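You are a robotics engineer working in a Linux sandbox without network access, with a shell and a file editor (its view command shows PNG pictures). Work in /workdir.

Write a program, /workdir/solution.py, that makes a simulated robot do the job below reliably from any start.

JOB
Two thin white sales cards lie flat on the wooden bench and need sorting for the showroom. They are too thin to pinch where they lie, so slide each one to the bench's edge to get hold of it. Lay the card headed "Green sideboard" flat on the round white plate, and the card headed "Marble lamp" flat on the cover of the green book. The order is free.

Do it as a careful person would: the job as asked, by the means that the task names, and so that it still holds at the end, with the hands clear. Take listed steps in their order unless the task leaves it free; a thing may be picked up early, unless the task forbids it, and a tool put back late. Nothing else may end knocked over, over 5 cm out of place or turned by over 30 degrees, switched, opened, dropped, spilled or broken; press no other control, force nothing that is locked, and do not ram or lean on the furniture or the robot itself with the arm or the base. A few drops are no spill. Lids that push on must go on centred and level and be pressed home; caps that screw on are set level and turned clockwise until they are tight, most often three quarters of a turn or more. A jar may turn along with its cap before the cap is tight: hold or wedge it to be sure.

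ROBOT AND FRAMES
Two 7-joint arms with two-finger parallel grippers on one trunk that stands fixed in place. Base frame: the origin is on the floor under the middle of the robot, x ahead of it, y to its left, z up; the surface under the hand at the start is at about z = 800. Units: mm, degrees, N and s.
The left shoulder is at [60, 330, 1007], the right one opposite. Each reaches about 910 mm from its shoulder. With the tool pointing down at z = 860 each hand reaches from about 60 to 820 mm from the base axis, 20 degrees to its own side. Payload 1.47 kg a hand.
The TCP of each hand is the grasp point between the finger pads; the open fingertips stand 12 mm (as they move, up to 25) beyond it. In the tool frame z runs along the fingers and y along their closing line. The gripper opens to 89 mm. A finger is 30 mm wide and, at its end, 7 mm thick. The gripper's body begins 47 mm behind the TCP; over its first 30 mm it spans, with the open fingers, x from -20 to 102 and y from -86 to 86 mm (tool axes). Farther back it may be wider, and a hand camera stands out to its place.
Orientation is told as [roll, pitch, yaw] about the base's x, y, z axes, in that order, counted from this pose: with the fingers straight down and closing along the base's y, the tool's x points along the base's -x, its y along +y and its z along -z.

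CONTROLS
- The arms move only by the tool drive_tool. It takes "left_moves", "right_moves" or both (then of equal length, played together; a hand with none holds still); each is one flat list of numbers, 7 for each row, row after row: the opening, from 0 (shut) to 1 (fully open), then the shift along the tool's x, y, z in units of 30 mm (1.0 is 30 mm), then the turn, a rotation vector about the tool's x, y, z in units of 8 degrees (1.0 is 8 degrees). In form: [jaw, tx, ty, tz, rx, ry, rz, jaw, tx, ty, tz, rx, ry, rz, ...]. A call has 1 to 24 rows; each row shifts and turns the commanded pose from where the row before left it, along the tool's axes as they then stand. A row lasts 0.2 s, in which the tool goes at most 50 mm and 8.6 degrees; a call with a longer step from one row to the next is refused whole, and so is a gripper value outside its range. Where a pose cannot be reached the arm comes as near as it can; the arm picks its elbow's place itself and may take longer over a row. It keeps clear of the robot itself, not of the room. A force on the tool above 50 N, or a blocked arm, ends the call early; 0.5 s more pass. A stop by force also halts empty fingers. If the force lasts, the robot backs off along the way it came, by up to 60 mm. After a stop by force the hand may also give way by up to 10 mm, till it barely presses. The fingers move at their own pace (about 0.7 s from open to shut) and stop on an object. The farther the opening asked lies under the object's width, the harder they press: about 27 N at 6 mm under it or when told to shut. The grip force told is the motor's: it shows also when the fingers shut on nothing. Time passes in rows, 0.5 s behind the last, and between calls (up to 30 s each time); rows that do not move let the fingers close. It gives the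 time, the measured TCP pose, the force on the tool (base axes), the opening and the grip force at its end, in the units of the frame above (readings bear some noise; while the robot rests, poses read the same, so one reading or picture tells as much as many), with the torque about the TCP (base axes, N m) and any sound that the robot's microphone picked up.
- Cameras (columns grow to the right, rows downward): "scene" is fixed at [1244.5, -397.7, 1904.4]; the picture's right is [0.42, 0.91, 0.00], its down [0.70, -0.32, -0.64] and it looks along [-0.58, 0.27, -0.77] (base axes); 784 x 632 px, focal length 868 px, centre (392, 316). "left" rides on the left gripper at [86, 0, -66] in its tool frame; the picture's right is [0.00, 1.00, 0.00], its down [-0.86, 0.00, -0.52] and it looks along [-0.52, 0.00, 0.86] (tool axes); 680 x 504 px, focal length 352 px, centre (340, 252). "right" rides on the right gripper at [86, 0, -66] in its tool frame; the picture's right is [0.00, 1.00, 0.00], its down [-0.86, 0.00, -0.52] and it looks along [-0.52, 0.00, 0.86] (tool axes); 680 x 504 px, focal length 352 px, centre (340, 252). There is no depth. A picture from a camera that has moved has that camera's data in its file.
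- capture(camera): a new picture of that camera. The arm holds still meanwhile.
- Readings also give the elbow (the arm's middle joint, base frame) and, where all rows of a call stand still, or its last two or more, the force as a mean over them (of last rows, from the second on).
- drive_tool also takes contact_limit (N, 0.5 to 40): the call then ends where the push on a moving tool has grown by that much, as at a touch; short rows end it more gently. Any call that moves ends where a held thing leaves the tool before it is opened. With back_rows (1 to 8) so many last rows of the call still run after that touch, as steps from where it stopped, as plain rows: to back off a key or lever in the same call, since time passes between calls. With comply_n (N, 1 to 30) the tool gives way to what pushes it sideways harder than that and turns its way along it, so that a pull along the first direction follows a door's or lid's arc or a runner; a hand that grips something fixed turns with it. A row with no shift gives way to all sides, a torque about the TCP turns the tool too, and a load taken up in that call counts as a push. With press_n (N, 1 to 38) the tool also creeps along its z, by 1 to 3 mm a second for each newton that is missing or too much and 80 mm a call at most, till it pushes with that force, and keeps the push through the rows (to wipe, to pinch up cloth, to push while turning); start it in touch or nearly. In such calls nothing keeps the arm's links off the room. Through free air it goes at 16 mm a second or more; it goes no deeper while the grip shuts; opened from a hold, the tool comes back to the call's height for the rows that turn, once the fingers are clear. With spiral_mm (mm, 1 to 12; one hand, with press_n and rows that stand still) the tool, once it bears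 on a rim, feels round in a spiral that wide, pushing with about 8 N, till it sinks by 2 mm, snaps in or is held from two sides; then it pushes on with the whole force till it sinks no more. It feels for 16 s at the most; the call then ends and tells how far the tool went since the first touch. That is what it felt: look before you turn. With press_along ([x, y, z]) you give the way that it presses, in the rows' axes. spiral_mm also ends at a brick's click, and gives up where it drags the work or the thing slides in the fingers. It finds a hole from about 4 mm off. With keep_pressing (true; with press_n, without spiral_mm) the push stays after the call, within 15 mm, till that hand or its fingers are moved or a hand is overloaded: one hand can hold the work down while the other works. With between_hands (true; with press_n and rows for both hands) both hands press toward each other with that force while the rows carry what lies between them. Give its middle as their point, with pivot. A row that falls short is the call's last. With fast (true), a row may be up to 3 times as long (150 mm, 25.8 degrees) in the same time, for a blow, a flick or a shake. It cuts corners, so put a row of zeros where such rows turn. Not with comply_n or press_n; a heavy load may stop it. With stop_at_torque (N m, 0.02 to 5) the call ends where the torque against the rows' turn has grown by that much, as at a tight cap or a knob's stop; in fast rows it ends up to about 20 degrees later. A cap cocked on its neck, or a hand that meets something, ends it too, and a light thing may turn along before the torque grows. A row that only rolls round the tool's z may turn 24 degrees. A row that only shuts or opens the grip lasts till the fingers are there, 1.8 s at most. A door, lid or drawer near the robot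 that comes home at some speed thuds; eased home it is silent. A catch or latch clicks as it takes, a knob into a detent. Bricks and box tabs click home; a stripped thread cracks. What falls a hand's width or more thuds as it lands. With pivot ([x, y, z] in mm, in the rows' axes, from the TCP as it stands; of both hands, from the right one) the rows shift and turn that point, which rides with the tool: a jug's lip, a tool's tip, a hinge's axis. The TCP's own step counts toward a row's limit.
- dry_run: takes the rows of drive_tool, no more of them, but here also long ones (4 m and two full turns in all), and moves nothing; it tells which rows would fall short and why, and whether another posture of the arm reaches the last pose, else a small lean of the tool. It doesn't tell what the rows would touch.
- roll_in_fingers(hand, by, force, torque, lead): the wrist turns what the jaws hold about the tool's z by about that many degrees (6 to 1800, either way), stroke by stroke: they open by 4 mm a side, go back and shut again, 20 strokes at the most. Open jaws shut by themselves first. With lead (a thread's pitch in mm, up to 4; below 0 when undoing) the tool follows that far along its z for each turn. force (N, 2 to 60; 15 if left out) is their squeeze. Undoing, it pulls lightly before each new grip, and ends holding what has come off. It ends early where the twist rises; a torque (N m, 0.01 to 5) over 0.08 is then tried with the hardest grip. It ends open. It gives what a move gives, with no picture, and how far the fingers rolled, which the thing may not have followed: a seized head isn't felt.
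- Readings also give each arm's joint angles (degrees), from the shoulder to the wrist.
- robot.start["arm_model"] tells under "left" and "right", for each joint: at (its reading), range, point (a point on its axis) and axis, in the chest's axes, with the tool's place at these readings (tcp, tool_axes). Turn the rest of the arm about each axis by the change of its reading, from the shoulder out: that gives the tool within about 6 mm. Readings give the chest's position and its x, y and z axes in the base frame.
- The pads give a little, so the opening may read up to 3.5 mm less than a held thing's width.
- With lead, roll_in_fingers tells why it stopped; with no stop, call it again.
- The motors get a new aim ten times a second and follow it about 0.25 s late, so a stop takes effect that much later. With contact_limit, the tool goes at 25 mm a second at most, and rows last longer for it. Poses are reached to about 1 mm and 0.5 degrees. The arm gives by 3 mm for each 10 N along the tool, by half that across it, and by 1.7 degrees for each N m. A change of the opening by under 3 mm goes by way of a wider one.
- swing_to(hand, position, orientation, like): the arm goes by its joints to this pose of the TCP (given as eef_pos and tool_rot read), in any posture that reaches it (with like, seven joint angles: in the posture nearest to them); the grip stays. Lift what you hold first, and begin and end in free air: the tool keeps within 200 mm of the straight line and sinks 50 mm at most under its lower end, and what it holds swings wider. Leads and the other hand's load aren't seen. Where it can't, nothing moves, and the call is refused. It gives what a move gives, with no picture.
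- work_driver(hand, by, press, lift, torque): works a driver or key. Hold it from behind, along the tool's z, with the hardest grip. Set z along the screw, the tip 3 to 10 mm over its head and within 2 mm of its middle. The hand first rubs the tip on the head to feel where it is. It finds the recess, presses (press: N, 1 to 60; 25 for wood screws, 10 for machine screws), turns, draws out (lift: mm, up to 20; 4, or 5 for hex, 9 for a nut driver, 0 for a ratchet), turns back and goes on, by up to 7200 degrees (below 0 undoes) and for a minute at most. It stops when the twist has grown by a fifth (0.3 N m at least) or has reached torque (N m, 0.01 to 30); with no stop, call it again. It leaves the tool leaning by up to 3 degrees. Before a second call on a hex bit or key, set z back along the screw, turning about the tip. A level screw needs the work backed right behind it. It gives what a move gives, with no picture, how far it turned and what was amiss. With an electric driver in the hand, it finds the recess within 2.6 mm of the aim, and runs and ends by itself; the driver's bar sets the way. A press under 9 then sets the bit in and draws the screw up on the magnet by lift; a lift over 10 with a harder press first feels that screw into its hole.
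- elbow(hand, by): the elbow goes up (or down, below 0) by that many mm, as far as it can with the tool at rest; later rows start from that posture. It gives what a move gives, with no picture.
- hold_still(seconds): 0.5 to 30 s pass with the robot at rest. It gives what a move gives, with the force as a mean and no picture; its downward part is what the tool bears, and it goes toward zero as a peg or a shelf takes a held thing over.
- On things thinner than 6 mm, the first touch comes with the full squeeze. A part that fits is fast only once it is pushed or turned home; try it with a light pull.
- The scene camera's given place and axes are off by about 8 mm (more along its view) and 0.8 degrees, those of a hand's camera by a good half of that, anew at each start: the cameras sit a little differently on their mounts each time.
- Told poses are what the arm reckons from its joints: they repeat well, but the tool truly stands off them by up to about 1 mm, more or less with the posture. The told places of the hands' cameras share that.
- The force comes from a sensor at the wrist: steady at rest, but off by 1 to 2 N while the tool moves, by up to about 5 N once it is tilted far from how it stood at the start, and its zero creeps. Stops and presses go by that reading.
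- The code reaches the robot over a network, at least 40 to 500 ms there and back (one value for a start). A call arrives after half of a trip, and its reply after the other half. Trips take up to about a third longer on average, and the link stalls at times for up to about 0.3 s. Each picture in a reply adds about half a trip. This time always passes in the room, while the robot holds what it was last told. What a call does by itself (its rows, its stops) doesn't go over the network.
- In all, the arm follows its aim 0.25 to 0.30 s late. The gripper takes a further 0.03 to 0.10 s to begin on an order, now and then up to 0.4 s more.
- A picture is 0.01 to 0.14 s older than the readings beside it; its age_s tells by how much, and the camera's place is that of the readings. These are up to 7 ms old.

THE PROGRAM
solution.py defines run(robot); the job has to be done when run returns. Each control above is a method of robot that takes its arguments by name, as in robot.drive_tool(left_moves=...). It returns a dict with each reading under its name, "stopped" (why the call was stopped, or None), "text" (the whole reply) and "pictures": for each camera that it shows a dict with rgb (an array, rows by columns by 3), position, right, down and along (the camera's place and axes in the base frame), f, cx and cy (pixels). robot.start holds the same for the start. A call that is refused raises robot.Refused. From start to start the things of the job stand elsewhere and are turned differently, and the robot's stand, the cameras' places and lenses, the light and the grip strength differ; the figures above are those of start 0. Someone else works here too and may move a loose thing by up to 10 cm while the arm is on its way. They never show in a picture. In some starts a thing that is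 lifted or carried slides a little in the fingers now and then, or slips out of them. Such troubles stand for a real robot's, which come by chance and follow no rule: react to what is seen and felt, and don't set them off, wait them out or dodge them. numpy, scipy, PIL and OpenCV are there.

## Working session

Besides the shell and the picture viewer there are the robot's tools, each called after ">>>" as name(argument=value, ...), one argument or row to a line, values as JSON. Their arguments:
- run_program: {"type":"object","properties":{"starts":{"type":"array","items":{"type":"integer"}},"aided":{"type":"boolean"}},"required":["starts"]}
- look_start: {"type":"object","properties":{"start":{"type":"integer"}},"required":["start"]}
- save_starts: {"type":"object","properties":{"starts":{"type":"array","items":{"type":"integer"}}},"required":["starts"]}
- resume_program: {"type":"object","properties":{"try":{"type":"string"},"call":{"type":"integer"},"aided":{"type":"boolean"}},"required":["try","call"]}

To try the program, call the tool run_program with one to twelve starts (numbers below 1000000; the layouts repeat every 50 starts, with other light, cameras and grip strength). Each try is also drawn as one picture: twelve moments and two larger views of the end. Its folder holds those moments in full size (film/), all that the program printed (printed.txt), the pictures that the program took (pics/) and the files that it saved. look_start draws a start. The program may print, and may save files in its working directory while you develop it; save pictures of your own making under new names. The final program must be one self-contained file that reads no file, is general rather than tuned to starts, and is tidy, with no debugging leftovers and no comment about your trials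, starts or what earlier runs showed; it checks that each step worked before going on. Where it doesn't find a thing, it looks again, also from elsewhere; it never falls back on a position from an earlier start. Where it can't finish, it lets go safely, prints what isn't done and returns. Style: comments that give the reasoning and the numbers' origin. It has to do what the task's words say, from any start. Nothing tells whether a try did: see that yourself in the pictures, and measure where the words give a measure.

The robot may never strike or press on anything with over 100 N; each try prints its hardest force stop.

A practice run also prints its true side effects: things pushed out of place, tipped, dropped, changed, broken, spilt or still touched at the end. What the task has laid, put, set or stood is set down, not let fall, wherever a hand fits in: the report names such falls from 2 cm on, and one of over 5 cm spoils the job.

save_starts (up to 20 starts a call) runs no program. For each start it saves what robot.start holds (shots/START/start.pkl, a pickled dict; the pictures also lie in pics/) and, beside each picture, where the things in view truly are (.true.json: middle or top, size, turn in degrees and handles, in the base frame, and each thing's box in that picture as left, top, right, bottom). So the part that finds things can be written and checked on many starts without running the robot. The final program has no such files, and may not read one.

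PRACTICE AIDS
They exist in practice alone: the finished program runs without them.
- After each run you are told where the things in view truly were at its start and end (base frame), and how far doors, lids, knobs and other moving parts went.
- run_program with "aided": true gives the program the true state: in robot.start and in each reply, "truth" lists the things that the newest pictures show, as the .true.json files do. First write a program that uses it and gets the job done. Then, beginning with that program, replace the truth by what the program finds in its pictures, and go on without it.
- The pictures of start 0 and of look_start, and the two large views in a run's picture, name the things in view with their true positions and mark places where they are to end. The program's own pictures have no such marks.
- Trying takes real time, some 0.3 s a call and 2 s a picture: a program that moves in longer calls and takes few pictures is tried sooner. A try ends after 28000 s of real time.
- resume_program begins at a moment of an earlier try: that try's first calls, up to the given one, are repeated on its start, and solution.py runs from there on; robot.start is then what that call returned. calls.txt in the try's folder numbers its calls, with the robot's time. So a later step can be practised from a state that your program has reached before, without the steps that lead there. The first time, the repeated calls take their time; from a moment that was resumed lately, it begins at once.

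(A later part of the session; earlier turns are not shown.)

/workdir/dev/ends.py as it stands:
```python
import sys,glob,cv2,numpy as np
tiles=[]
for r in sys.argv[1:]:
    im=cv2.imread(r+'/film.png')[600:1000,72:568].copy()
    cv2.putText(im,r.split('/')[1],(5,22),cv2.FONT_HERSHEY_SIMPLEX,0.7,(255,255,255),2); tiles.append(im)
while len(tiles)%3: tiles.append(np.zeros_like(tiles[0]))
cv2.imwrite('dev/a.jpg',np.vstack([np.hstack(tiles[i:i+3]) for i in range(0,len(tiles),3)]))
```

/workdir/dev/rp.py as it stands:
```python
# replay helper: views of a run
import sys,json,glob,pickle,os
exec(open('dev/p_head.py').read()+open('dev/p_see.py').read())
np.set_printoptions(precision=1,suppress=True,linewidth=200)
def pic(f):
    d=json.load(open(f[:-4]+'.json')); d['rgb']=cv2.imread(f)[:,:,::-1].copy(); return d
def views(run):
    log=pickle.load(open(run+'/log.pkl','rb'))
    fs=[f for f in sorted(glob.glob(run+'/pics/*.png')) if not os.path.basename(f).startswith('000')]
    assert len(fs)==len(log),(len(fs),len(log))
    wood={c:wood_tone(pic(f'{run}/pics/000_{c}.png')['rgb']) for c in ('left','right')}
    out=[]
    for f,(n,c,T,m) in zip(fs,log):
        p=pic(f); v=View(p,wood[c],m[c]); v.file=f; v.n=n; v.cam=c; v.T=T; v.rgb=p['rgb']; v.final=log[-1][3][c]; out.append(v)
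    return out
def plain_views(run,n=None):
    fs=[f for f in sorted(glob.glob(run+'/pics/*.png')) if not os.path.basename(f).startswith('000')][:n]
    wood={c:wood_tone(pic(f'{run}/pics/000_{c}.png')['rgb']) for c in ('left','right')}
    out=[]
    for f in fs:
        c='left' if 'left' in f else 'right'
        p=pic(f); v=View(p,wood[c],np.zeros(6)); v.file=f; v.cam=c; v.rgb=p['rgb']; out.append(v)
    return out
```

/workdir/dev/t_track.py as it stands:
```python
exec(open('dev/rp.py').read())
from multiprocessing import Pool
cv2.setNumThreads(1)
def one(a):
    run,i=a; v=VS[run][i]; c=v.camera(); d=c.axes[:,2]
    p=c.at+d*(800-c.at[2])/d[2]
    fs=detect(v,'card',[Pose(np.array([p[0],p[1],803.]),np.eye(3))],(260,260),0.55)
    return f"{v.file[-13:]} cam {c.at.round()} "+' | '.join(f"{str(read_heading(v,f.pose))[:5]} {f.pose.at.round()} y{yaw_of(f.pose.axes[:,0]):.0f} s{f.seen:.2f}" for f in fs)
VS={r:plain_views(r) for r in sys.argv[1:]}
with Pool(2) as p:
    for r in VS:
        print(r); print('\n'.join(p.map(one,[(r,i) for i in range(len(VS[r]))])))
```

View /workdir/dev/a.jpg

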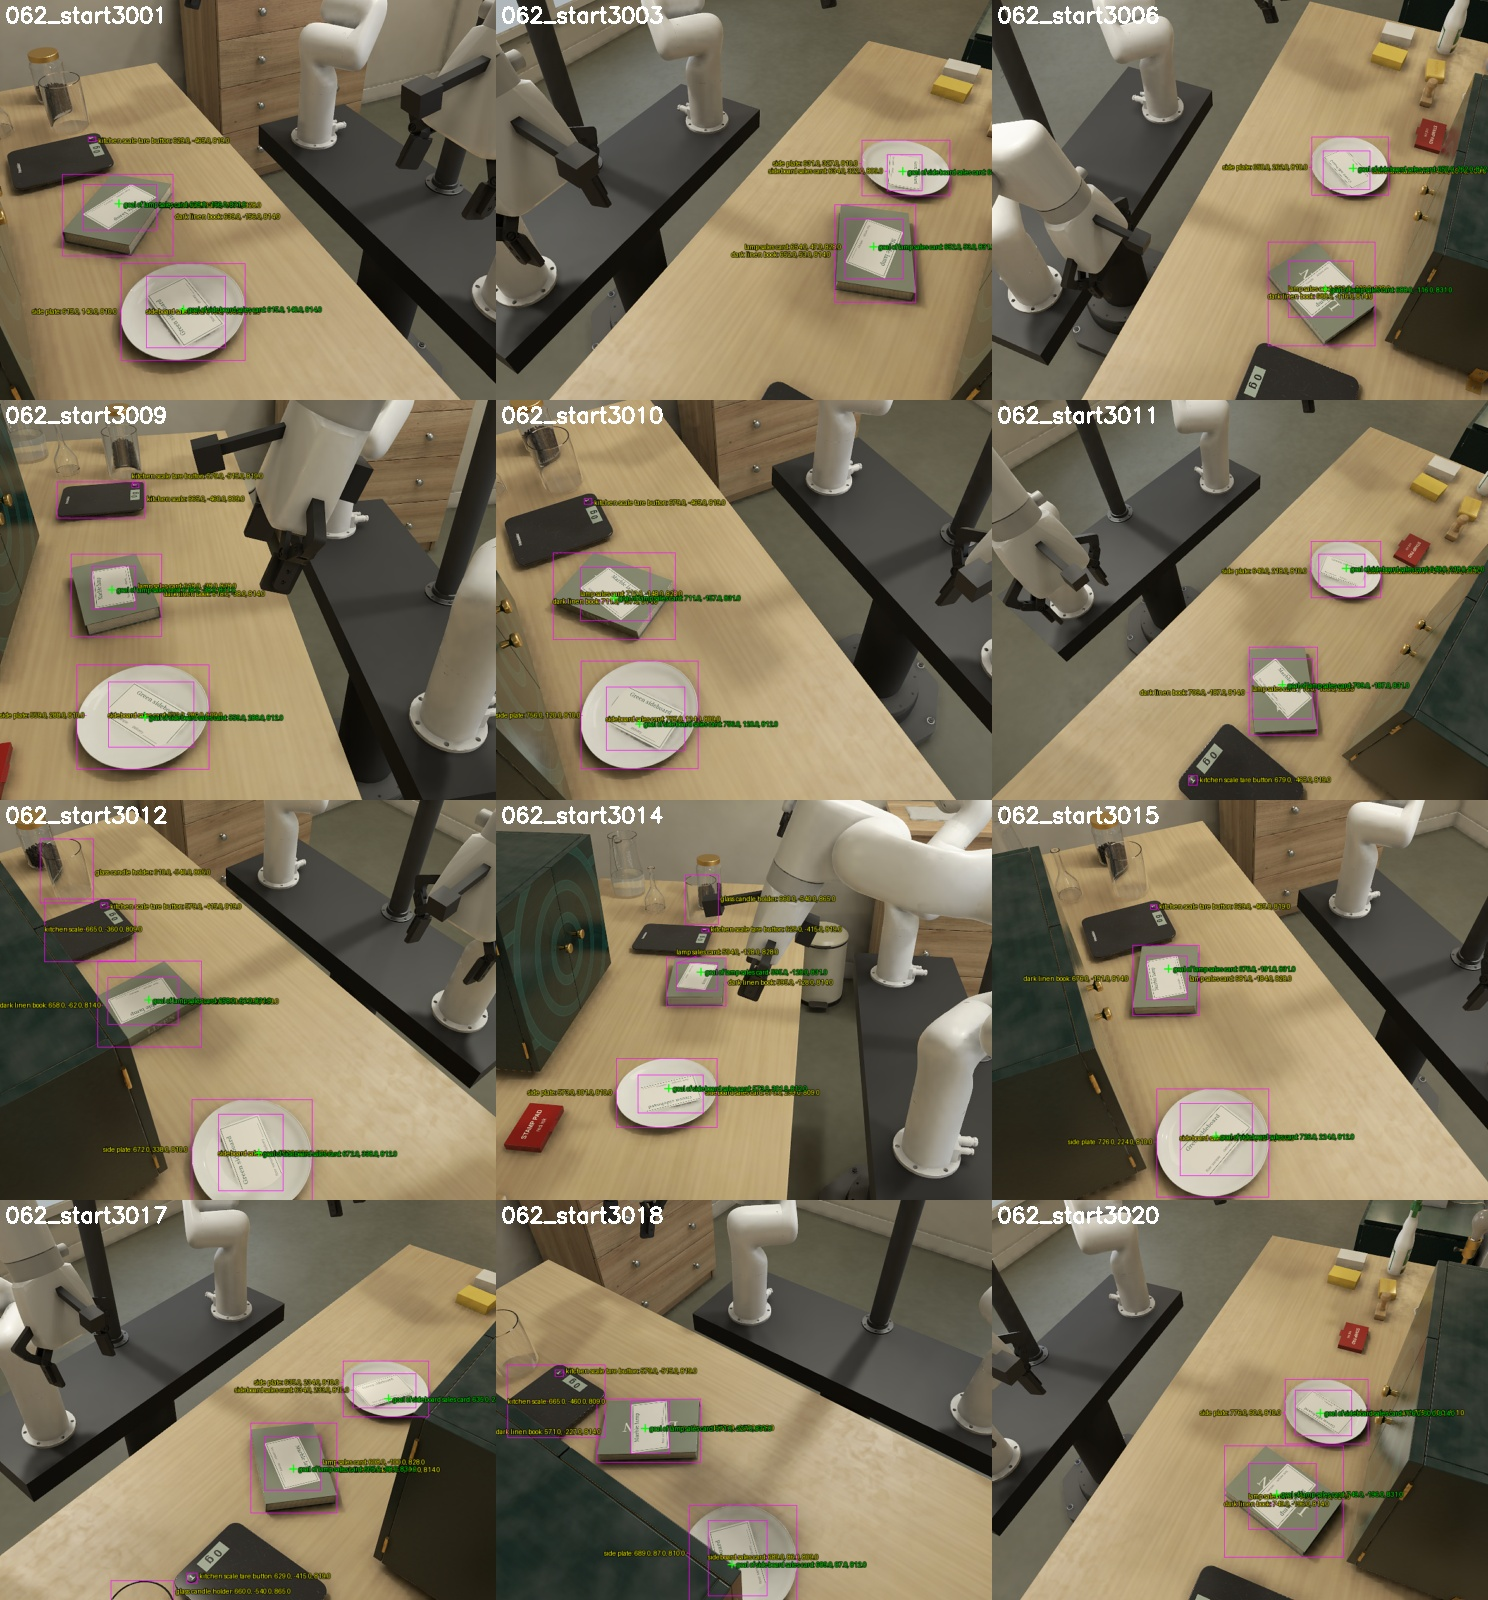

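>>> run_program(
  starts=[3021,3023,3025,3026,3029,3030,3032,3034,3036,3037,3038,3041],
  aided=false,
)

```text
start 3021: the program ran to its end; ended at 398 s after 226 calls; force stops 0; side effects: none; picture: runs/063_start3021/film.png
truly, at the start (base frame, mm): sideboard sales card middle [445.0, 306.0, 800.0], turned 57.0 degrees; side plate middle [721.0, 186.0, 810.0], turned 35.0 degrees; lamp sales card middle [490.0, -230.0, 800.0], turned -88.0 degrees; dark linen book middle [731.0, -156.0, 814.0], turned -89.0 degrees
truly, at the end (base frame, mm): sideboard sales card middle [715.0, 185.0, 809.0], turned 82.0 degrees; side plate middle [721.0, 186.0, 810.0], turned 35.0 degrees; lamp sales card middle [730.0, -156.0, 828.0], turned -98.0 degrees; dark linen book middle [731.0, -156.0, 814.0], turned -89.0 degrees
truly, parts that move: kitchen scale tare button slides from 0 (shut) to 2 (open) mm: -0 at the start, -0 to -0 on the way, -0 at the end; left cabinet door turns from 0 (shut) to 100 (open) degrees: 0 at the start, 0 to 0 on the way, 0 at the end; ink pad lid turns from 0 (shut) to 175 (open) degrees: -0 at the start, -0 to -0 on the way, -0 at the end; right cabinet door turns from 0 (shut) to 100 (open) degrees: 0 at the start, 0 to 0 on the way, 0 at the end
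Looking again: "Marble lamp" is not under the fingertips
"Green sideboard" lies on the plate.
"Marble lamp" lies on the book.

start 3023: the program ran to its end; ended at 274 s after 160 calls; force stops 0; side effects: none; picture: runs/063_start3023/film.png
truly, at the start (base frame, mm): sideboard sales card middle [399.0, 220.0, 800.0], turned 80.0 degrees; side plate middle [672.0, 256.0, 810.0], turned 32.0 degrees; lamp sales card middle [406.0, -126.0, 800.0], turned 160.0 degrees; dark linen book middle [627.0, -51.0, 814.0], turned 159.0 degrees
truly, at the end (base frame, mm): sideboard sales card middle [673.0, 255.0, 811.0], turned 109.0 degrees; side plate middle [672.0, 256.0, 810.0], turned 32.0 degrees; lamp sales card middle [624.0, -56.0, 828.0], turned 157.0 degrees; dark linen book middle [627.0, -51.0, 814.0], turned 159.0 degrees; kitchen scale tare button middle [629.0, -415.0, 819.0], slid to -0.0 (shut 0.0, open 2.0); glass candle holder middle [660.0, -540.0, 865.0], turned -90.0 degrees
truly, parts that move: kitchen scale tare button slides from 0 (shut) to 2 (open) mm: -0 at the start, -0 to -0 on the way, -0 at the end; left cabinet door turns from 0 (shut) to 100 (open) degrees: 0 at the start, 0 to 0 on the way, 0 at the end; ink pad lid turns from 0 (shut) to 175 (open) degrees: -0 at the start, -0 to -0 on the way, -0 at the end; right cabinet door turns from 0 (shut) to 100 (open) degrees: 0 at the start, 0 to 0 on the way, 0 at the end
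"Green sideboard" lies on the plate.
"Marble lamp" lies on the book.

start 3025: the program ran to its end; ended at 372 s after 211 calls; force stops 0; side effects: none; picture: runs/063_start3025/film.png
truly, at the start (base frame, mm): sideboard sales card middle [440.0, 152.0, 800.0], turned -54.0 degrees; side plate middle [718.0, 252.0, 810.0], turned 93.0 degrees; lamp sales card middle [348.0, -29.0, 800.0], turned -95.0 degrees; dark linen book middle [537.0, -40.0, 814.0], turned 175.0 degrees; right cabinet door middle [806.0, -115.0, 1000.0], turned to 0.0 degrees (shut 0.0, open 100.0); kitchen scale middle [665.0, -410.0, 809.0], turned -90.0 degrees; kitchen scale tare button middle [579.0, -465.0, 819.0], slid to -0.0 (shut 0.0, open 2.0); left cabinet door middle [806.0, 115.0, 1000.0], turned to 0.0 degrees (shut 0.0, open 100.0)
truly, at the end (base frame, mm): sideboard sales card middle [716.0, 259.0, 810.0], turned -31.0 degrees; side plate middle [718.0, 252.0, 810.0], turned 93.0 degrees; lamp sales card middle [536.0, -43.0, 828.0], turned -93.0 degrees; dark linen book middle [537.0, -40.0, 814.0], turned 175.0 degrees; kitchen scale tare button middle [579.0, -465.0, 819.0], slid to -0.0 (shut 0.0, open 2.0); glass candle holder middle [610.0, -590.0, 865.0], turned -90.0 degrees; kitchen scale middle [665.0, -410.0, 809.0], turned -90.0 degrees
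truly, parts that move: right cabinet door turns from 0 (shut) to 100 (open) degrees: 0 at the start, 0 to 0 on the way, 0 at the end; kitchen scale tare button slides from 0 (shut) to 2 (open) mm: -0 at the start, -0 to -0 on the way, -0 at the end; left cabinet door turns from 0 (shut) to 100 (open) degrees: 0 at the start, 0 to 0 on the way, 0 at the end; ink pad lid turns from 0 (shut) to 175 (open) degrees: -0 at the start, -0 to -0 on the way, -0 at the end
Looking again: "Marble lamp" is no longer at the edge
"Green sideboard" lies on the plate.
"Marble lamp" lies on the book.

start 3026: the program ran to its end; ended at 362 s after 206 calls; force stops 0; side effects: none; picture: runs/063_start3026/film.png
truly, at the start (base frame, mm): sideboard sales card middle [422.0, 181.0, 800.0], turned -178.0 degrees; side plate middle [700.0, 105.0, 810.0], turned -91.0 degrees; lamp sales card middle [484.0, -321.0, 800.0], turned 11.0 degrees; dark linen book middle [727.0, -170.0, 814.0], turned 115.0 degrees
truly, at the end (base frame, mm): sideboard sales card middle [698.0, 105.0, 809.0], turned -164.0 degrees; side plate middle [700.0, 105.0, 810.0], turned -91.0 degrees; lamp sales card middle [729.0, -170.0, 828.0], turned -36.0 degrees; dark linen book middle [727.0, -170.0, 814.0], turned 115.0 degrees
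truly, parts that move: left cabinet door turns from 0 (shut) to 100 (open) degrees: 0 at the start, 0 to 0 on the way, 0 at the end; ink pad lid turns from 0 (shut) to 175 (open) degrees: -0 at the start, -0 to -0 on the way, -0 at the end; right cabinet door turns from 0 (shut) to 100 (open) degrees: 0 at the start, 0 to 0 on the way, 0 at the end; kitchen scale tare button slides from 0 (shut) to 2 (open) mm: -0 at the start, -0 to -0 on the way, -0 at the end
Looking again: "Green sideboard" is not under the fingertips
"Green sideboard" lies on the plate.
"Marble lamp" lies on the book.

start 3029: the program ran to its end; ended at 416 s after 197 calls; force stops 0; side effects: none; picture: runs/063_start3029/film.png
truly, at the start (base frame, mm): sideboard sales card middle [396.0, -82.0, 800.0], turned -34.0 degrees; side plate middle [700.0, 74.0, 810.0], turned -111.0 degrees; lamp sales card middle [393.0, -259.0, 800.0], turned -86.0 degrees; dark linen book middle [701.0, -176.0, 814.0], turned 179.0 degrees; kitchen scale tare button middle [629.0, -515.0, 819.0], slid to -0.0 (shut 0.0, open 2.0)
truly, at the end (base frame, mm): sideboard sales card middle [700.0, 74.0, 810.0], turned -21.0 degrees; side plate middle [700.0, 74.0, 810.0], turned -111.0 degrees; lamp sales card middle [705.0, -179.0, 828.0], turned -93.0 degrees; dark linen book middle [701.0, -176.0, 814.0], turned 179.0 degrees; kitchen scale tare button middle [629.0, -515.0, 819.0], slid to -0.0 (shut 0.0, open 2.0)
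truly, parts that move: kitchen scale tare button slides from 0 (shut) to 2 (open) mm: -0 at the start, -0 to -0 on the way, -0 at the end; left cabinet door turns from 0 (shut) to 100 (open) degrees: 0 at the start, 0 to 0 on the way, 0 at the end; ink pad lid turns from 0 (shut) to 175 (open) degrees: -0 at the start, -0 to -0 on the way, -0 at the end; right cabinet door turns from 0 (shut) to 100 (open) degrees: 0 at the start, 0 to 0 on the way, 0 at the end
Looking again: "Green sideboard" is not under the fingertips
"Green sideboard" lies on the plate.
"Marble lamp" lies on the book.

start 3030: the program ran to its end; ended at 379 s after 212 calls; force stops 0; side effects: none; picture: runs/063_start3030/film.png
truly, at the start (base frame, mm): sideboard sales card middle [321.0, 15.0, 800.0], turned -91.0 degrees; side plate middle [575.0, 57.0, 810.0], turned -52.0 degrees; lamp sales card middle [319.0, -148.0, 800.0], turned -57.0 degrees; dark linen book middle [530.0, -201.0, 814.0], turned -16.0 degrees; left cabinet door middle [806.0, 65.0, 1000.0], turned to 0.0 degrees (shut 0.0, open 100.0); right cabinet door middle [806.0, -165.0, 1000.0], turned to 0.0 degrees (shut 0.0, open 100.0); kitchen scale tare button middle [579.0, -515.0, 819.0], slid to -0.0 (shut 0.0, open 2.0); ink pad lid middle [748.0, 320.0, 814.0], turned to -0.0 degrees (shut 0.0, open 175.0); kitchen scale middle [665.0, -460.0, 809.0], turned -90.0 degrees; ink pad middle [749.0, 320.0, 806.0], turned -90.0 degrees
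truly, at the end (base frame, mm): sideboard sales card middle [574.0, 56.0, 810.0], turned -83.0 degrees; side plate middle [575.0, 57.0, 810.0], turned -52.0 degrees; lamp sales card middle [532.0, -201.0, 828.0], turned -105.0 degrees; dark linen book middle [530.0, -201.0, 814.0], turned -16.0 degrees; kitchen scale tare button middle [579.0, -515.0, 819.0], slid to -0.0 (shut 0.0, open 2.0); kitchen scale middle [665.0, -460.0, 809.0], turned -90.0 degrees
truly, parts that move: left cabinet door turns from 0 (shut) to 100 (open) degrees: 0 at the start, 0 to 0 on the way, 0 at the end; right cabinet door turns from 0 (shut) to 100 (open) degrees: 0 at the start, 0 to 0 on the way, 0 at the end; kitchen scale tare button slides from 0 (shut) to 2 (open) mm: -0 at the start, -0 to -0 on the way, -0 at the end; ink pad lid turns from 0 (shut) to 175 (open) degrees: -0 at the start, -0 to -0 on the way, -0 at the end
Looking again: "Green sideboard" is not under the fingertips
"Green sideboard" lies on the plate.
"Marble lamp" lies on the book.

start 3032: the program ran to its end; ended at 267 s after 156 calls; force stops 0; side effects: none; picture: runs/063_start3032/film.png
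truly, at the start (base frame, mm): sideboard sales card middle [451.0, 101.0, 800.0], turned 61.0 degrees; side plate middle [795.0, 64.0, 810.0], turned 1.0 degrees; lamp sales card middle [416.0, -15.0, 800.0], turned 3.0 degrees; dark linen book middle [738.0, -171.0, 814.0], turned -103.0 degrees
truly, at the end (base frame, mm): sideboard sales card middle [796.0, 58.0, 810.0], turned 81.0 degrees; side plate middle [795.0, 64.0, 810.0], turned 1.0 degrees; lamp sales card middle [738.0, -171.0, 828.0], turned -14.0 degrees; dark linen book middle [738.0, -171.0, 814.0], turned -103.0 degrees
truly, parts that move: left cabinet door turns from 0 (shut) to 100 (open) degrees: 0 at the start, 0 to 0 on the way, 0 at the end; right cabinet door turns from 0 (shut) to 100 (open) degrees: 0 at the start, 0 to 0 on the way, 0 at the end; ink pad lid turns from 0 (shut) to 175 (open) degrees: -0 at the start, -0 to -0 on the way, -0 at the end; kitchen scale tare button slides from 0 (shut) to 2 (open) mm: -0 at the start, -0 to -0 on the way, -0 at the end
"Green sideboard" lies on the plate.
"Marble lamp" lies on the book.

start 3034: the program ran to its end; ended at 442 s after 235 calls; force stops 0; side effects: none; picture: runs/063_start3034/film.png
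truly, at the start (base frame, mm): sideboard sales card middle [485.0, 186.0, 800.0], turned 75.0 degrees; side plate middle [799.0, 97.0, 810.0], turned 82.0 degrees; lamp sales card middle [444.0, -395.0, 800.0], turned -16.0 degrees; dark linen book middle [722.0, -191.0, 814.0], turned -133.0 degrees
truly, at the end (base frame, mm): sideboard sales card middle [796.0, 96.0, 809.0], turned 121.0 degrees; side plate middle [799.0, 97.0, 810.0], turned 82.0 degrees; lamp sales card middle [720.0, -193.0, 828.0], turned -39.0 degrees; dark linen book middle [722.0, -191.0, 814.0], turned -133.0 degrees
truly, parts that move: ink pad lid turns from 0 (shut) to 175 (open) degrees: -0 at the start, -0 to -0 on the way, -0 at the end; left cabinet door turns from 0 (shut) to 100 (open) degrees: 0 at the start, 0 to 0 on the way, 0 at the end; right cabinet door turns from 0 (shut) to 100 (open) degrees: 0 at the start, 0 to 0 on the way, 0 at the end; kitchen scale tare button slides from 0 (shut) to 2 (open) mm: -0 at the start, -0 to -0 on the way, -0 at the end
Looking again: the card slipped out of the fingers
"Green sideboard" lies on the plate.
"Marble lamp" lies on the book.

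start 3036: the program ran to its end; ended at 372 s after 169 calls; force stops 0; side effects: none; picture: runs/063_start3036/film.png
truly, at the start (base frame, mm): sideboard sales card middle [381.0, 267.0, 800.0], turned -129.0 degrees; side plate middle [755.0, 94.0, 810.0], turned -6.0 degrees; lamp sales card middle [454.0, -245.0, 800.0], turned 157.0 degrees; dark linen book middle [654.0, -150.0, 814.0], turned 126.0 degrees; kitchen scale tare button middle [629.0, -465.0, 819.0], slid to -0.0 (shut 0.0, open 2.0); kitchen scale middle [715.0, -410.0, 809.0], turned -90.0 degrees; right cabinet door middle [856.0, -115.0, 1000.0], turned to 0.0 degrees (shut 0.0, open 100.0); glass candle holder middle [660.0, -590.0, 865.0], turned -90.0 degrees
truly, at the end (base frame, mm): sideboard sales card middle [751.0, 94.0, 809.0], turned -110.0 degrees; side plate middle [755.0, 94.0, 810.0], turned -6.0 degrees; lamp sales card middle [653.0, -150.0, 828.0], turned 135.0 degrees; dark linen book middle [654.0, -150.0, 814.0], turned 126.0 degrees; kitchen scale tare button middle [629.0, -465.0, 819.0], slid to -0.0 (shut 0.0, open 2.0)
truly, parts that move: kitchen scale tare button slides from 0 (shut) to 2 (open) mm: -0 at the start, -0 to -0 on the way, -0 at the end; right cabinet door turns from 0 (shut) to 100 (open) degrees: 0 at the start, 0 to 0 on the way, 0 at the end; left cabinet door turns from 0 (shut) to 100 (open) degrees: 0 at the start, 0 to 0 on the way, 0 at the end; ink pad lid turns from 0 (shut) to 175 (open) degrees: -0 at the start, -0 to -0 on the way, -0 at the end
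"Green sideboard" lies on the plate.
"Marble lamp" lies on the book.

start 3037: the program ran to its end; ended at 371 s after 208 calls; force stops 0; side effects: none; picture: runs/063_start3037/film.png
truly, at the start (base frame, mm): sideboard sales card middle [368.0, 83.0, 800.0], turned 61.0 degrees; side plate middle [601.0, 114.0, 810.0], turned 142.0 degrees; lamp sales card middle [348.0, -314.0, 800.0], turned -89.0 degrees; dark linen book middle [619.0, -166.0, 814.0], turned -124.0 degrees; kitchen scale tare button middle [629.0, -465.0, 819.0], slid to -0.0 (shut 0.0, open 2.0); left cabinet door middle [856.0, 114.0, 1000.0], turned to 0.0 degrees (shut 0.0, open 100.0); ink pad lid middle [707.0, 410.0, 814.0], turned to -0.0 degrees (shut 0.0, open 175.0); ink pad middle [708.0, 410.0, 806.0], turned -90.0 degrees
truly, at the end (base frame, mm): sideboard sales card middle [600.0, 108.0, 809.0], turned 77.0 degrees; side plate middle [601.0, 114.0, 810.0], turned 142.0 degrees; lamp sales card middle [626.0, -171.0, 828.0], turned -118.0 degrees; dark linen book middle [622.0, -167.0, 814.0], turned -123.0 degrees; kitchen scale tare button middle [629.0, -465.0, 819.0], slid to -0.0 (shut 0.0, open 2.0)
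truly, parts that move: kitchen scale tare button slides from 0 (shut) to 2 (open) mm: -0 at the start, -0 to -0 on the way, -0 at the end; left cabinet door turns from 0 (shut) to 100 (open) degrees: 0 at the start, 0 to 0 on the way, 0 at the end; ink pad lid turns from 0 (shut) to 175 (open) degrees: -0 at the start, -0 to -0 on the way, -0 at the end; right cabinet door turns from 0 (shut) to 100 (open) degrees: 0 at the start, 0 to 0 on the way, 0 at the end
Looking again: "Marble lamp" is no longer at the edge
"Green sideboard" lies on the plate.
"Marble lamp" lies on the book.

start 3038: the program ran to its end; ended at 333 s after 207 calls; force stops 0; side effects: none; picture: runs/063_start3038/film.png
truly, at the start (base frame, mm): sideboard sales card middle [383.0, 190.0, 800.0], turned 41.0 degrees; side plate middle [636.0, 126.0, 810.0], turned 52.0 degrees; lamp sales card middle [410.0, -15.0, 800.0], turned -53.0 degrees; dark linen book middle [531.0, -196.0, 814.0], turned 162.0 degrees; right cabinet door middle [806.0, -115.0, 1000.0], turned to 0.0 degrees (shut 0.0, open 100.0); left cabinet door middle [806.0, 115.0, 1000.0], turned to 0.0 degrees (shut 0.0, open 100.0); kitchen scale tare button middle [579.0, -465.0, 819.0], slid to -0.0 (shut 0.0, open 2.0); kitchen scale middle [665.0, -410.0, 809.0], turned -90.0 degrees
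truly, at the end (base frame, mm): sideboard sales card middle [631.0, 126.0, 809.0], turned 66.0 degrees; side plate middle [636.0, 126.0, 810.0], turned 52.0 degrees; lamp sales card middle [532.0, -195.0, 828.0], turned -62.0 degrees; dark linen book middle [531.0, -196.0, 814.0], turned 162.0 degrees; kitchen scale tare button middle [579.0, -465.0, 819.0], slid to -0.0 (shut 0.0, open 2.0); glass candle holder middle [610.0, -590.0, 865.0], turned -90.0 degrees; kitchen scale middle [665.0, -410.0, 809.0], turned -90.0 degrees
truly, parts that move: right cabinet door turns from 0 (shut) to 100 (open) degrees: 0 at the start, 0 to 0 on the way, 0 at the end; left cabinet door turns from 0 (shut) to 100 (open) degrees: 0 at the start, 0 to 0 on the way, 0 at the end; kitchen scale tare button slides from 0 (shut) to 2 (open) mm: -0 at the start, -0 to -0 on the way, -0 at the end; ink pad lid turns from 0 (shut) to 175 (open) degrees: -0 at the start, -0 to -0 on the way, -0 at the end
Looking again: "Green sideboard" is not under the fingertips
"Green sideboard" lies on the plate.
"Marble lamp" lies on the book.

start 3041: the program ran to its end; ended at 392 s after 196 calls; force stops 0; side effects: none; picture: runs/063_start3041/film.png
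truly, at the start (base frame, mm): sideboard sales card middle [471.0, -15.0, 800.0], turned -155.0 degrees; side plate middle [742.0, 356.0, 810.0], turned 109.0 degrees; lamp sales card middle [487.0, -262.0, 800.0], turned 89.0 degrees; dark linen book middle [781.0, -40.0, 814.0], turned -15.0 degrees
truly, at the end (base frame, mm): sideboard sales card middle [740.0, 356.0, 809.0], turned -125.0 degrees; side plate middle [742.0, 356.0, 810.0], turned 109.0 degrees; lamp sales card middle [782.0, -42.0, 828.0], turned 77.0 degrees; dark linen book middle [781.0, -40.0, 814.0], turned -15.0 degrees
truly, parts that move: kitchen scale tare button slides from 0 (shut) to 2 (open) mm: -0 at the start, -0 to -0 on the way, -0 at the end; left cabinet door turns from 0 (shut) to 100 (open) degrees: 0 at the start, 0 to 0 on the way, 0 at the end; ink pad lid turns from 0 (shut) to 175 (open) degrees: -0 at the start, -0 to -0 on the way, -0 at the end; right cabinet door turns from 0 (shut) to 100 (open) degrees: 0 at the start, 0 to 0 on the way, 0 at the end
Looking again: "Green sideboard" is not under the fingertips
"Green sideboard" lies on the plate.
"Marble lamp" lies on the book.
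```

```bash
cd /workdir && python3 dev/ends.py runs/063_start* && timeout 560 python3 dev/t_track.py runs/063_start3037 runs/063_start3034 runs/063_start3025 2>&1 | cut -c1-150 | awk '/runs\//{print;next} {n=substr($1,length($1)-12); print}' | grep -vE "^.?0[0-5][0-9]_"
```

```text
runs/063_start3037
062_right.png cam [ 577. -167. 1123.] 
/067_left.png cam [ 560.  117. 1124.] None [366.  83. 804.] y61 s0.88
/070_left.png cam [ 368.  104. 1081.] Green [364.  84. 805.] y61 s1.00
/074_left.png cam [ 367.   82. 1022.] Green [364.  84. 804.] y61 s1.00
/078_left.png cam [465.  82. 891.] None [366.  83. 805.] y61 s0.83
/083_left.png cam [433. 105. 891.] None [335. 105. 804.] y61 s0.83
/087_left.png cam [428. 108. 891.] None [331. 107. 804.] y61 s0.83
098_right.png cam [ 340.   42. 1134.] Green [334. 108. 802.] y61 s1.00
104_right.png cam [ 339.   42. 1134.] None [394. 125. 818.] y61 s0.60
111_right.png cam [ 535.   25. 1262.] None [609. 115. 862.] y77 s0.88
/124_left.png cam [ 510.   99. 1124.] Green [595. 110. 813.] y77 s0.90
129_right.png cam [ 305. -315. 1122.] Marbl [ 348. -316.  800.] y91 s1.00
132_right.png cam [ 576. -165. 1122.] 
136_right.png cam [ 368. -123. 1081.] Marbl [ 347. -313.  804.] y91 s1.00
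139_right.png cam [ 346. -314. 1022.] Marbl [ 348. -316.  800.] y91 s1.00
142_right.png cam [ 444. -315.  890.] Marbl [ 347. -315.  799.] y91 s0.88
148_right.png cam [ 440. -232.  891.] Marbl [ 345. -234.  799.] y91 s0.87
154_right.png cam [ 430. -150.  890.] Marbl [ 337. -155.  799.] y91 s0.89
158_right.png cam [ 424. -118.  890.] Marbl [ 331. -125.  799.] y91 s0.89
/168_left.png cam [ 341.  -59. 1133.] Marbl [ 401. -179.  805.] y91 s1.00
177_right.png cam [ 290. -123. 1121.] Marbl [ 400. -188.  802.] y91 s1.00
/182_left.png cam [ 560.  107. 1122.] 
186_right.png cam [ 577. -165. 1121.] Marbl [ 402. -185.  799.] y90 s1.00
189_right.png cam [ 366. -107. 1081.] Marbl [ 400. -187.  802.] y91 s1.00
192_right.png cam [ 398. -185. 1022.] Marbl [ 401. -187.  800.] y90 s1.00
196_right.png cam [ 498. -186.  890.] Marbl [ 400. -186.  799.] y91 s0.86
202_right.png cam [ 443. -125.  890.] Marbl [ 348. -126.  799.] y90 s0.89
205_right.png cam [ 427. -105.  891.] Marbl [ 334. -107.  799.] y91 s0.88
/215_left.png cam [ 340.  -42. 1134.] Marbl [ 335. -101.  805.] y91 s1.00 | Green [596. 113. 812.] y77 s0.57
/220_left.png cam [ 340.  -42. 1134.] None [ 386. -100.  817.] y88 s0.64 | Green [596. 113. 813.] y77 s0.57
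/227_left.png cam [ 559.  -74. 1260.] Green [597. 106. 817.] y77 s0.77
239_right.png cam [ 548. -148. 1122.] None [ 626. -186.  790.] y56 s0.65
/244_left.png cam [ 560.  108. 1122.] 
runs/063_start3034
062_right.png cam [ 685. -193. 1121.] 
/067_left.png cam [ 761.  102. 1118.] 
/070_left.png cam [ 419.  105. 1079.] Green [485. 189. 803.] y75 s1.00
/074_left.png cam [ 486.  186. 1020.] Green [486. 190. 801.] y75 s1.00
/077_left.png cam [584. 186. 891.] None [486. 189. 799.] y75 s0.84
/085_left.png cam [522. 134. 891.] None [427. 139. 799.] y76 s0.85
/090_left.png cam [475. 103. 891.] Green [382. 108. 799.] y76 s0.86
101_right.png cam [ 387.   42. 1132.] Green [382. 106. 811.] y76 s1.00
107_right.png cam [ 387.   42. 1132.] None [439. 105. 801.] y75 s0.66
/118_left.png cam [ 622.  106. 1120.] Green [544. 118. 801.] y105 s1.00
123_right.png cam [ 404. -397. 1121.] Marbl [ 446. -395.  811.] y164 s1.00
126_right.png cam [ 682. -192. 1122.] 
/131_left.png cam [ 758.   95. 1122.] None [545. 117. 799.] y105 s0.65
/134_left.png cam [ 420.  106. 1081.] Green [541. 117. 800.] y105 s0.64
/138_left.png cam [ 544.  113. 1021.] Green [543. 118. 800.] y104 s1.00
/141_left.png cam [642. 113. 891.] Green [543. 117. 799.] y104 s0.84
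/147_left.png cam [561. 108. 891.] None [467. 111. 799.] y105 s0.85
/153_left.png cam [479. 107. 891.] Green [389. 110. 799.] y105 s0.86
/158_left.png cam [489. 105. 891.] None [390. 110. 799.] y105 s0.83
/161_left.png cam [482. 104. 891.] None [383. 108. 799.] y105 s0.83
171_right.png cam [ 385.   43. 1132.] Green [383. 105. 812.] y105 s1.00
177_right.png cam [ 385.   43. 1132.] None [437. 126. 820.] y103 s0.65
184_right.png cam [ 722.   15. 1260.] None [812. 120. 803.] y120 s0.70
/196_left.png cam [ 721.   83. 1120.] Green [796.  99. 810.] y121 s0.90
200_right.png cam [ 404. -396. 1120.] Marbl [ 446. -395.  811.] y164 s1.00
204_right.png cam [ 682. -191. 1121.] 
207_right.png cam [ 417. -123. 1081.] 
210_right.png cam [ 444. -397. 1019.] Marbl [ 447. -396.  809.] y164 s1.00
213_right.png cam [ 543. -396.  891.] Marbl [ 451. -396.  806.] y164 s0.78
219_right.png cam [ 535. -318.  891.] Marbl [ 444. -319.  806.] y164 s0.78
225_right.png cam [ 520. -241.  891.] Marbl [ 430. -244.  806.] y164 s0.78
230_right.png cam [ 510. -159.  891.] Marbl [ 421. -166.  806.] y165 s0.78
235_right.png cam [ 503. -117.  891.] Marbl [ 414. -124.  806.] y164 s0.78
/246_left.png cam [ 389.  -63. 1132.] Marbl [ 412. -121.  801.] y165 s1.00
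/251_left.png cam [ 389.  -63. 1132.] None [ 459. -132.  824.] y168 s0.65
/258_left.png cam [ 660. -104. 1259.] Marbl [ 736. -195.  821.] y137 s0.70
270_right.png cam [ 619. -161. 1120.] None [ 739. -207.  789.] y141 s0.65
/274_left.png cam [ 758.   96. 1121.] Green [797.  99. 810.] y121 s0.90
runs/063_start3025
063_right.png cam [ 503.  -39. 1122.] Marbl [353. -28. 798.] y85 s1.00 | Green [445. 150. 800.] y125 s0.88
/068_left.png cam [ 671.  252. 1121.] 
073_right.png cam [ 318. -105. 1081.] Marbl [351. -29. 801.] y85 s1.00
076_right.png cam [ 349.  -27. 1022.] Marbl [350. -28. 799.] y85 s1.00
080_right.png cam [445. -27. 891.] Marbl [349. -28. 797.] y85 s0.87
087_right.png cam [396. -85. 891.] Marbl [303. -83. 797.] y85 s0.87
091_right.png cam [ 379. -107.  891.] Marbl [ 286. -105.  797.] y85 s0.87
/103_left.png cam [ 295.  -38. 1134.] Marbl [ 324. -161.  809.] y85 s1.00 | Green [435. 156. 808.] y126 s0.75
113_right.png cam [ 246. -103. 1123.] Marbl [ 338. -176.  801.] y85 s1.00
/118_left.png cam [ 399.  151. 1122.] Green [433. 151. 809.] y126 s1.00
123_right.png cam [ 497.  -39. 1122.] Green [445. 150. 801.] y125 s0.93
/127_left.png cam [ 678.  251. 1123.] 
132_right.png cam [ 318. -104. 1082.] Marbl [ 338. -176.  801.] y85 s1.00
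135_right.png cam [ 334. -176. 1022.] Marbl [ 338. -176.  799.] y84 s1.00
138_right.png cam [ 432. -176.  891.] Marbl [ 336. -175.  797.] y84 s0.85
145_right.png cam [ 387. -110.  890.] Marbl [ 292. -111.  797.] y85 s0.87
148_right.png cam [ 379. -106.  890.] Marbl [ 284. -106.  797.] y84 s0.87
/159_left.png cam [ 295.  -39. 1133.] Marbl [ 279. -102.  809.] y85 s1.00 | Green [435. 157. 808.] y126 s0.77
/164_left.png cam [ 295.  -39. 1133.] Green [435. 156. 808.] y126 s0.77 | None [ 322. -125.  810.] y85 s0.66
/171_left.png cam [ 470.   50. 1262.] Green [436. 156. 811.] y125 s1.00 | None [546. -38. 782.] y85 s0.70
183_right.png cam [ 457.  -40. 1121.] Green [445. 150. 801.] y125 s1.00 | Marbl [539. -43. 828.] y87 s1.00
/188_left.png cam [ 679.  251. 1122.] 
/191_left.png cam [ 319.  104. 1082.] None [433. 151. 808.] y126 s0.73
/194_left.png cam [ 440.  152. 1021.] Green [434. 151. 809.] y126 s1.00
/197_left.png cam [537. 152. 892.] None [434. 154. 808.] y127 s0.66
/203_left.png cam [462. 127. 891.] None [358. 131. 807.] y127 s0.64
/209_left.png cam [384. 104. 891.] None [285. 106. 807.] y127 s0.65
219_right.png cam [ 296.   37. 1133.] Green [293. 108. 802.] y125 s1.00 | None [561. -57. 791.] y88 s0.66
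225_right.png cam [ 296.   37. 1133.] None [561. -57. 790.] y88 s0.66 | None [341. 134. 802.] y121 s0.63
231_right.png cam [ 656.  158. 1262.] Green [728. 257. 860.] y151 s0.87 | Marbl [539. -35. 829.] y87 s0.67
/243_left.png cam [ 630.  227. 1122.] Green [708. 258. 819.] y149 s0.97
248_right.png cam [ 496.  -44. 1122.] Marbl [539. -42. 828.] y87 s1.00
```

View /workdir/dev/a.jpg

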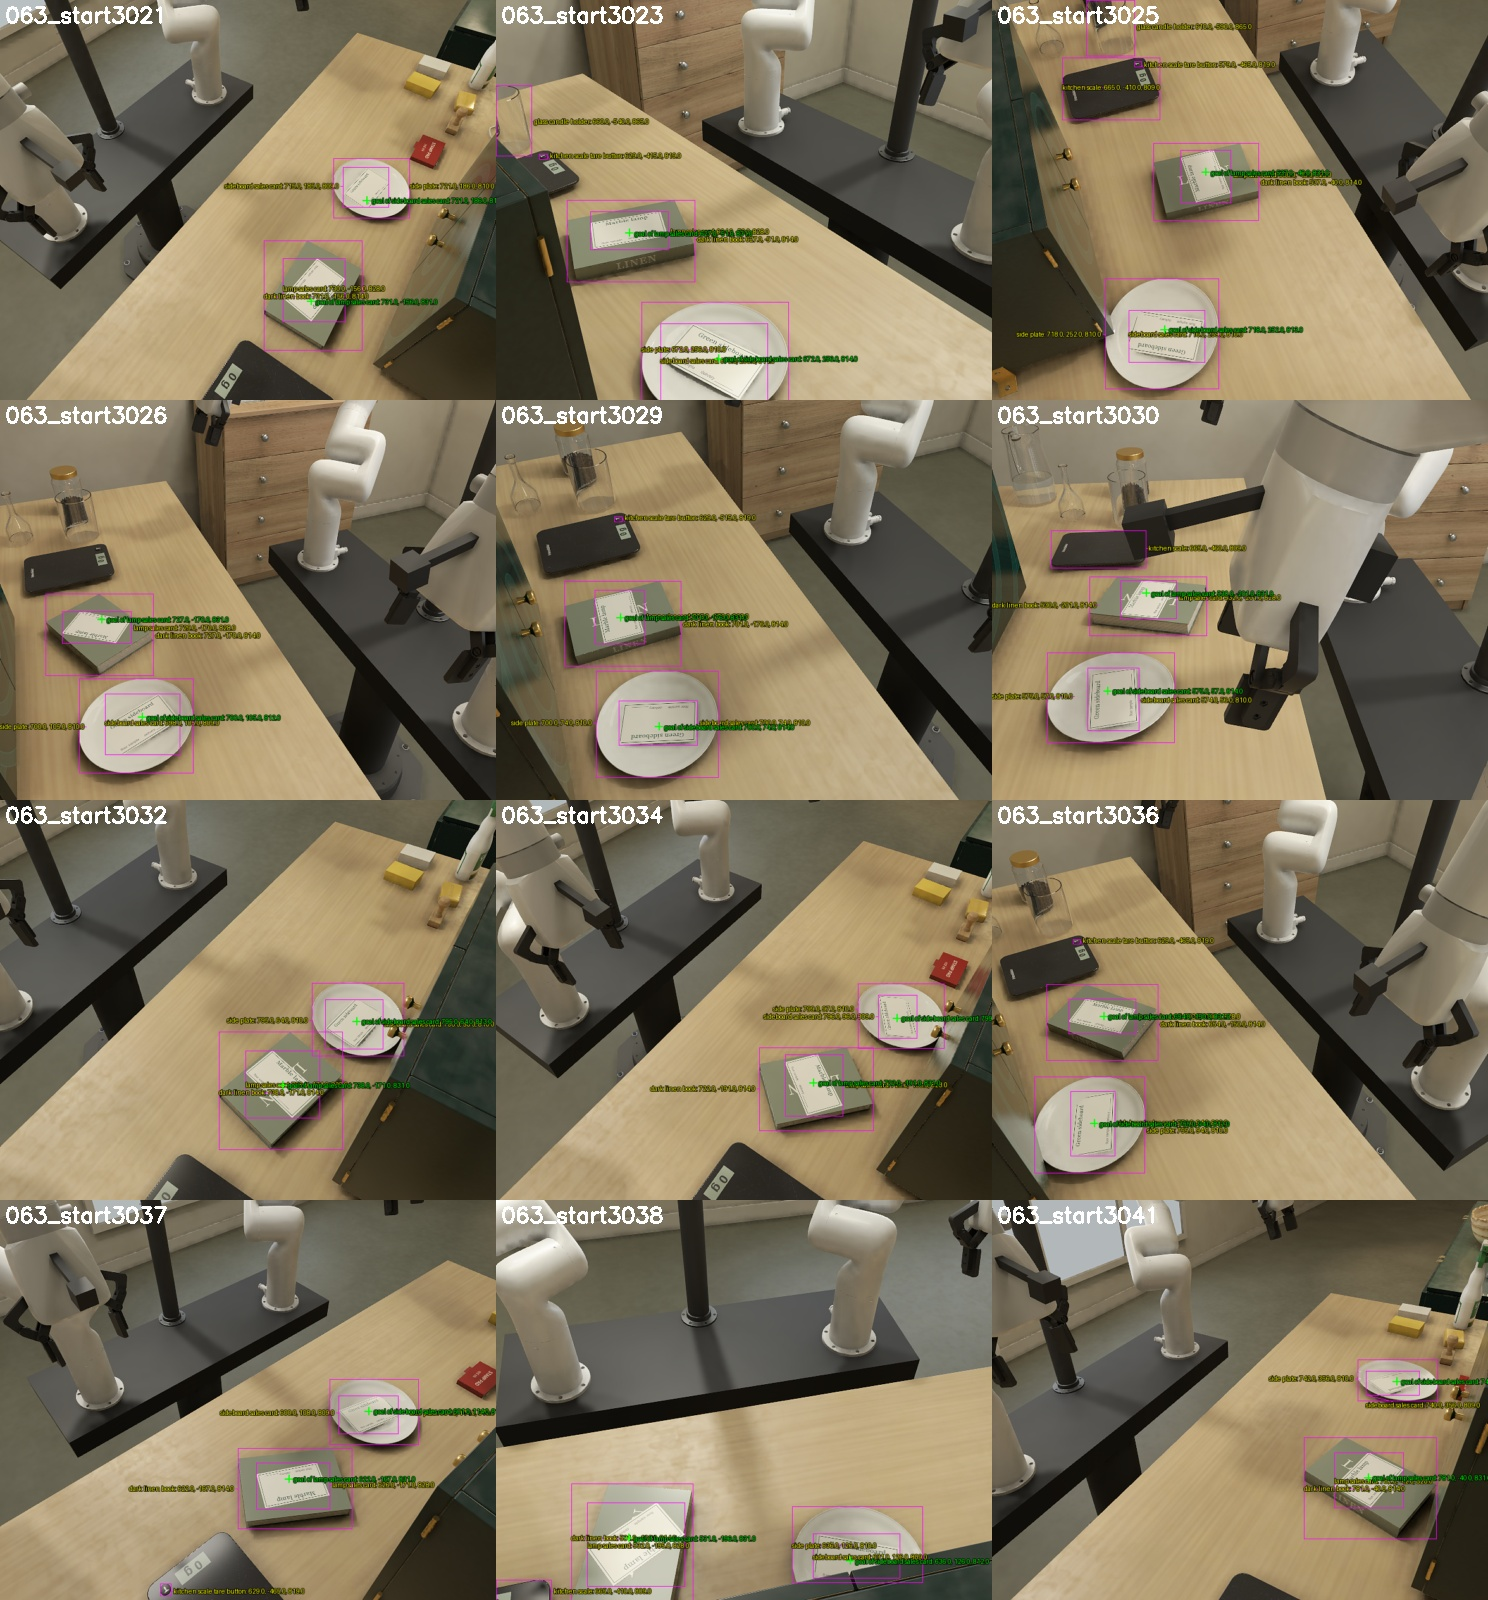

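View /workdir/runs/063_start3037/film.png

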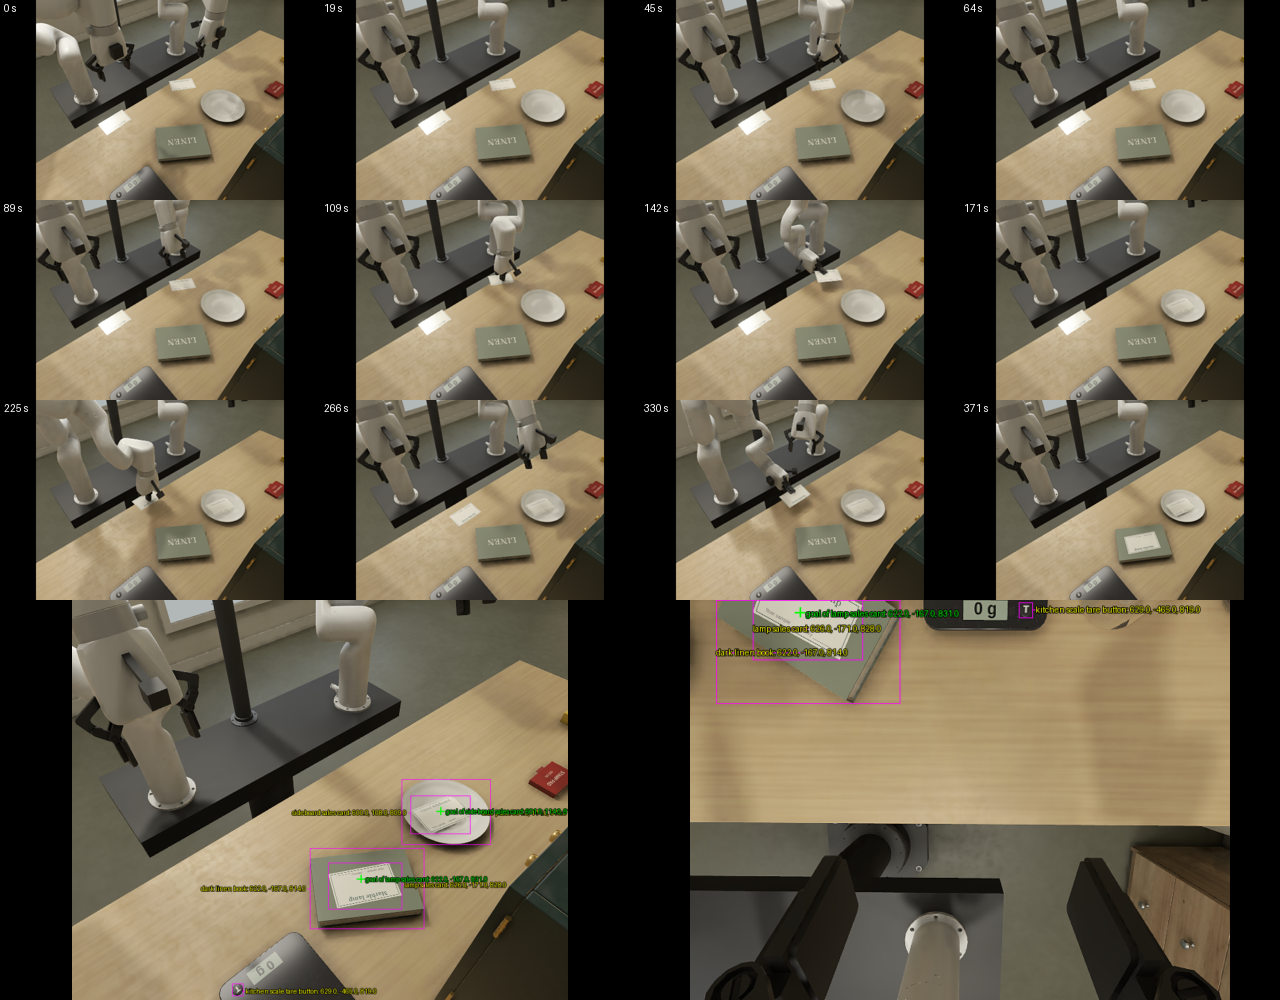

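```bash
cd /workdir && sed -n '180,208p' runs/063_start3037/calls.txt | cut -c1-260; ls runs/063_start3037/pics | tail -30; cat dev/rp.py | head -60
```

```text
180 321.4 s drive_tool
181 321.6 s capture
182 324.9 s drive_tool
183 325.7 s drive_tool
184 327.2 s drive_tool
185 329.4 s drive_tool
186 329.5 s capture
187 332.6 s drive_tool
188 332.9 s dry_run
189 336.6 s drive_tool
190 336.7 s dry_run
191 340.4 s drive_tool
192 340.6 s capture
193 344.4 s drive_tool
194 345.9 s drive_tool
195 347.0 s drive_tool
196 348.5 s drive_tool
197 352.0 s drive_tool
198 353.9 s drive_tool
199 356.6 s drive_tool
200 357.9 s swing_to
201 358.0 s dry_run
202 360.2 s drive_tool
203 360.4 s capture
204 364.1 s drive_tool
205 364.3 s dry_run
206 367.4 s drive_tool
207 367.5 s capture
208 371.1 s drive_tool
158_right.json
158_right.png
168_left.json
168_left.png
177_right.json
177_right.png
182_left.json
182_left.png
186_right.json
186_right.png
189_right.json
189_right.png
192_right.json
192_right.png
196_right.json
196_right.png
202_right.json
202_right.png
205_right.json
205_right.png
215_left.json
215_left.png
220_left.json
220_left.png
227_left.json
227_left.png
239_right.json
239_right.png
244_left.json
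244_left.png
# replay helper: views of a run
import sys,json,glob,pickle,os
exec(open('dev/p_head.py').read()+open('dev/p_see.py').read())
np.set_printoptions(precision=1,suppress=True,linewidth=200)
def pic(f):
    d=json.load(open(f[:-4]+'.json')); d['rgb']=cv2.imread(f)[:,:,::-1].copy(); return d
def views(run):
    log=pickle.load(open(run+'/log.pkl','rb'))
    fs=[f for f in sorted(glob.glob(run+'/pics/*.png')) if not os.path.basename(f).startswith('000')]
    assert len(fs)==len(log),(len(fs),len(log))
    wood={c:wood_tone(pic(f'{run}/pics/000_{c}.png')['rgb']) for c in ('left','right')}
    out=[]
    for f,(n,c,T,m) in zip(fs,log):
        p=pic(f); v=View(p,wood[c],m[c]); v.file=f; v.n=n; v.cam=c; v.T=T; v.rgb=p['rgb']; v.final=log[-1][3][c]; out.append(v)
    return out
def plain_views(run,n=None):
    fs=[f for f in sorted(glob.glob(run+'/pics/*.png')) if not os.path.basename(f).startswith('000')][:n]
    wood={c:wood_tone(pic(f'{run}/pics/000_{c}.png')['rgb']) for c in ('left','right')}
    out=[]
    for f in fs:
        c='left' if 'left' in f else 'right'
        p=pic(f); v=View(p,wood[c],np.zeros(6)); v.file=f; v.cam=c; v.rgb=p['rgb']; out.append(v)
    return out
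```

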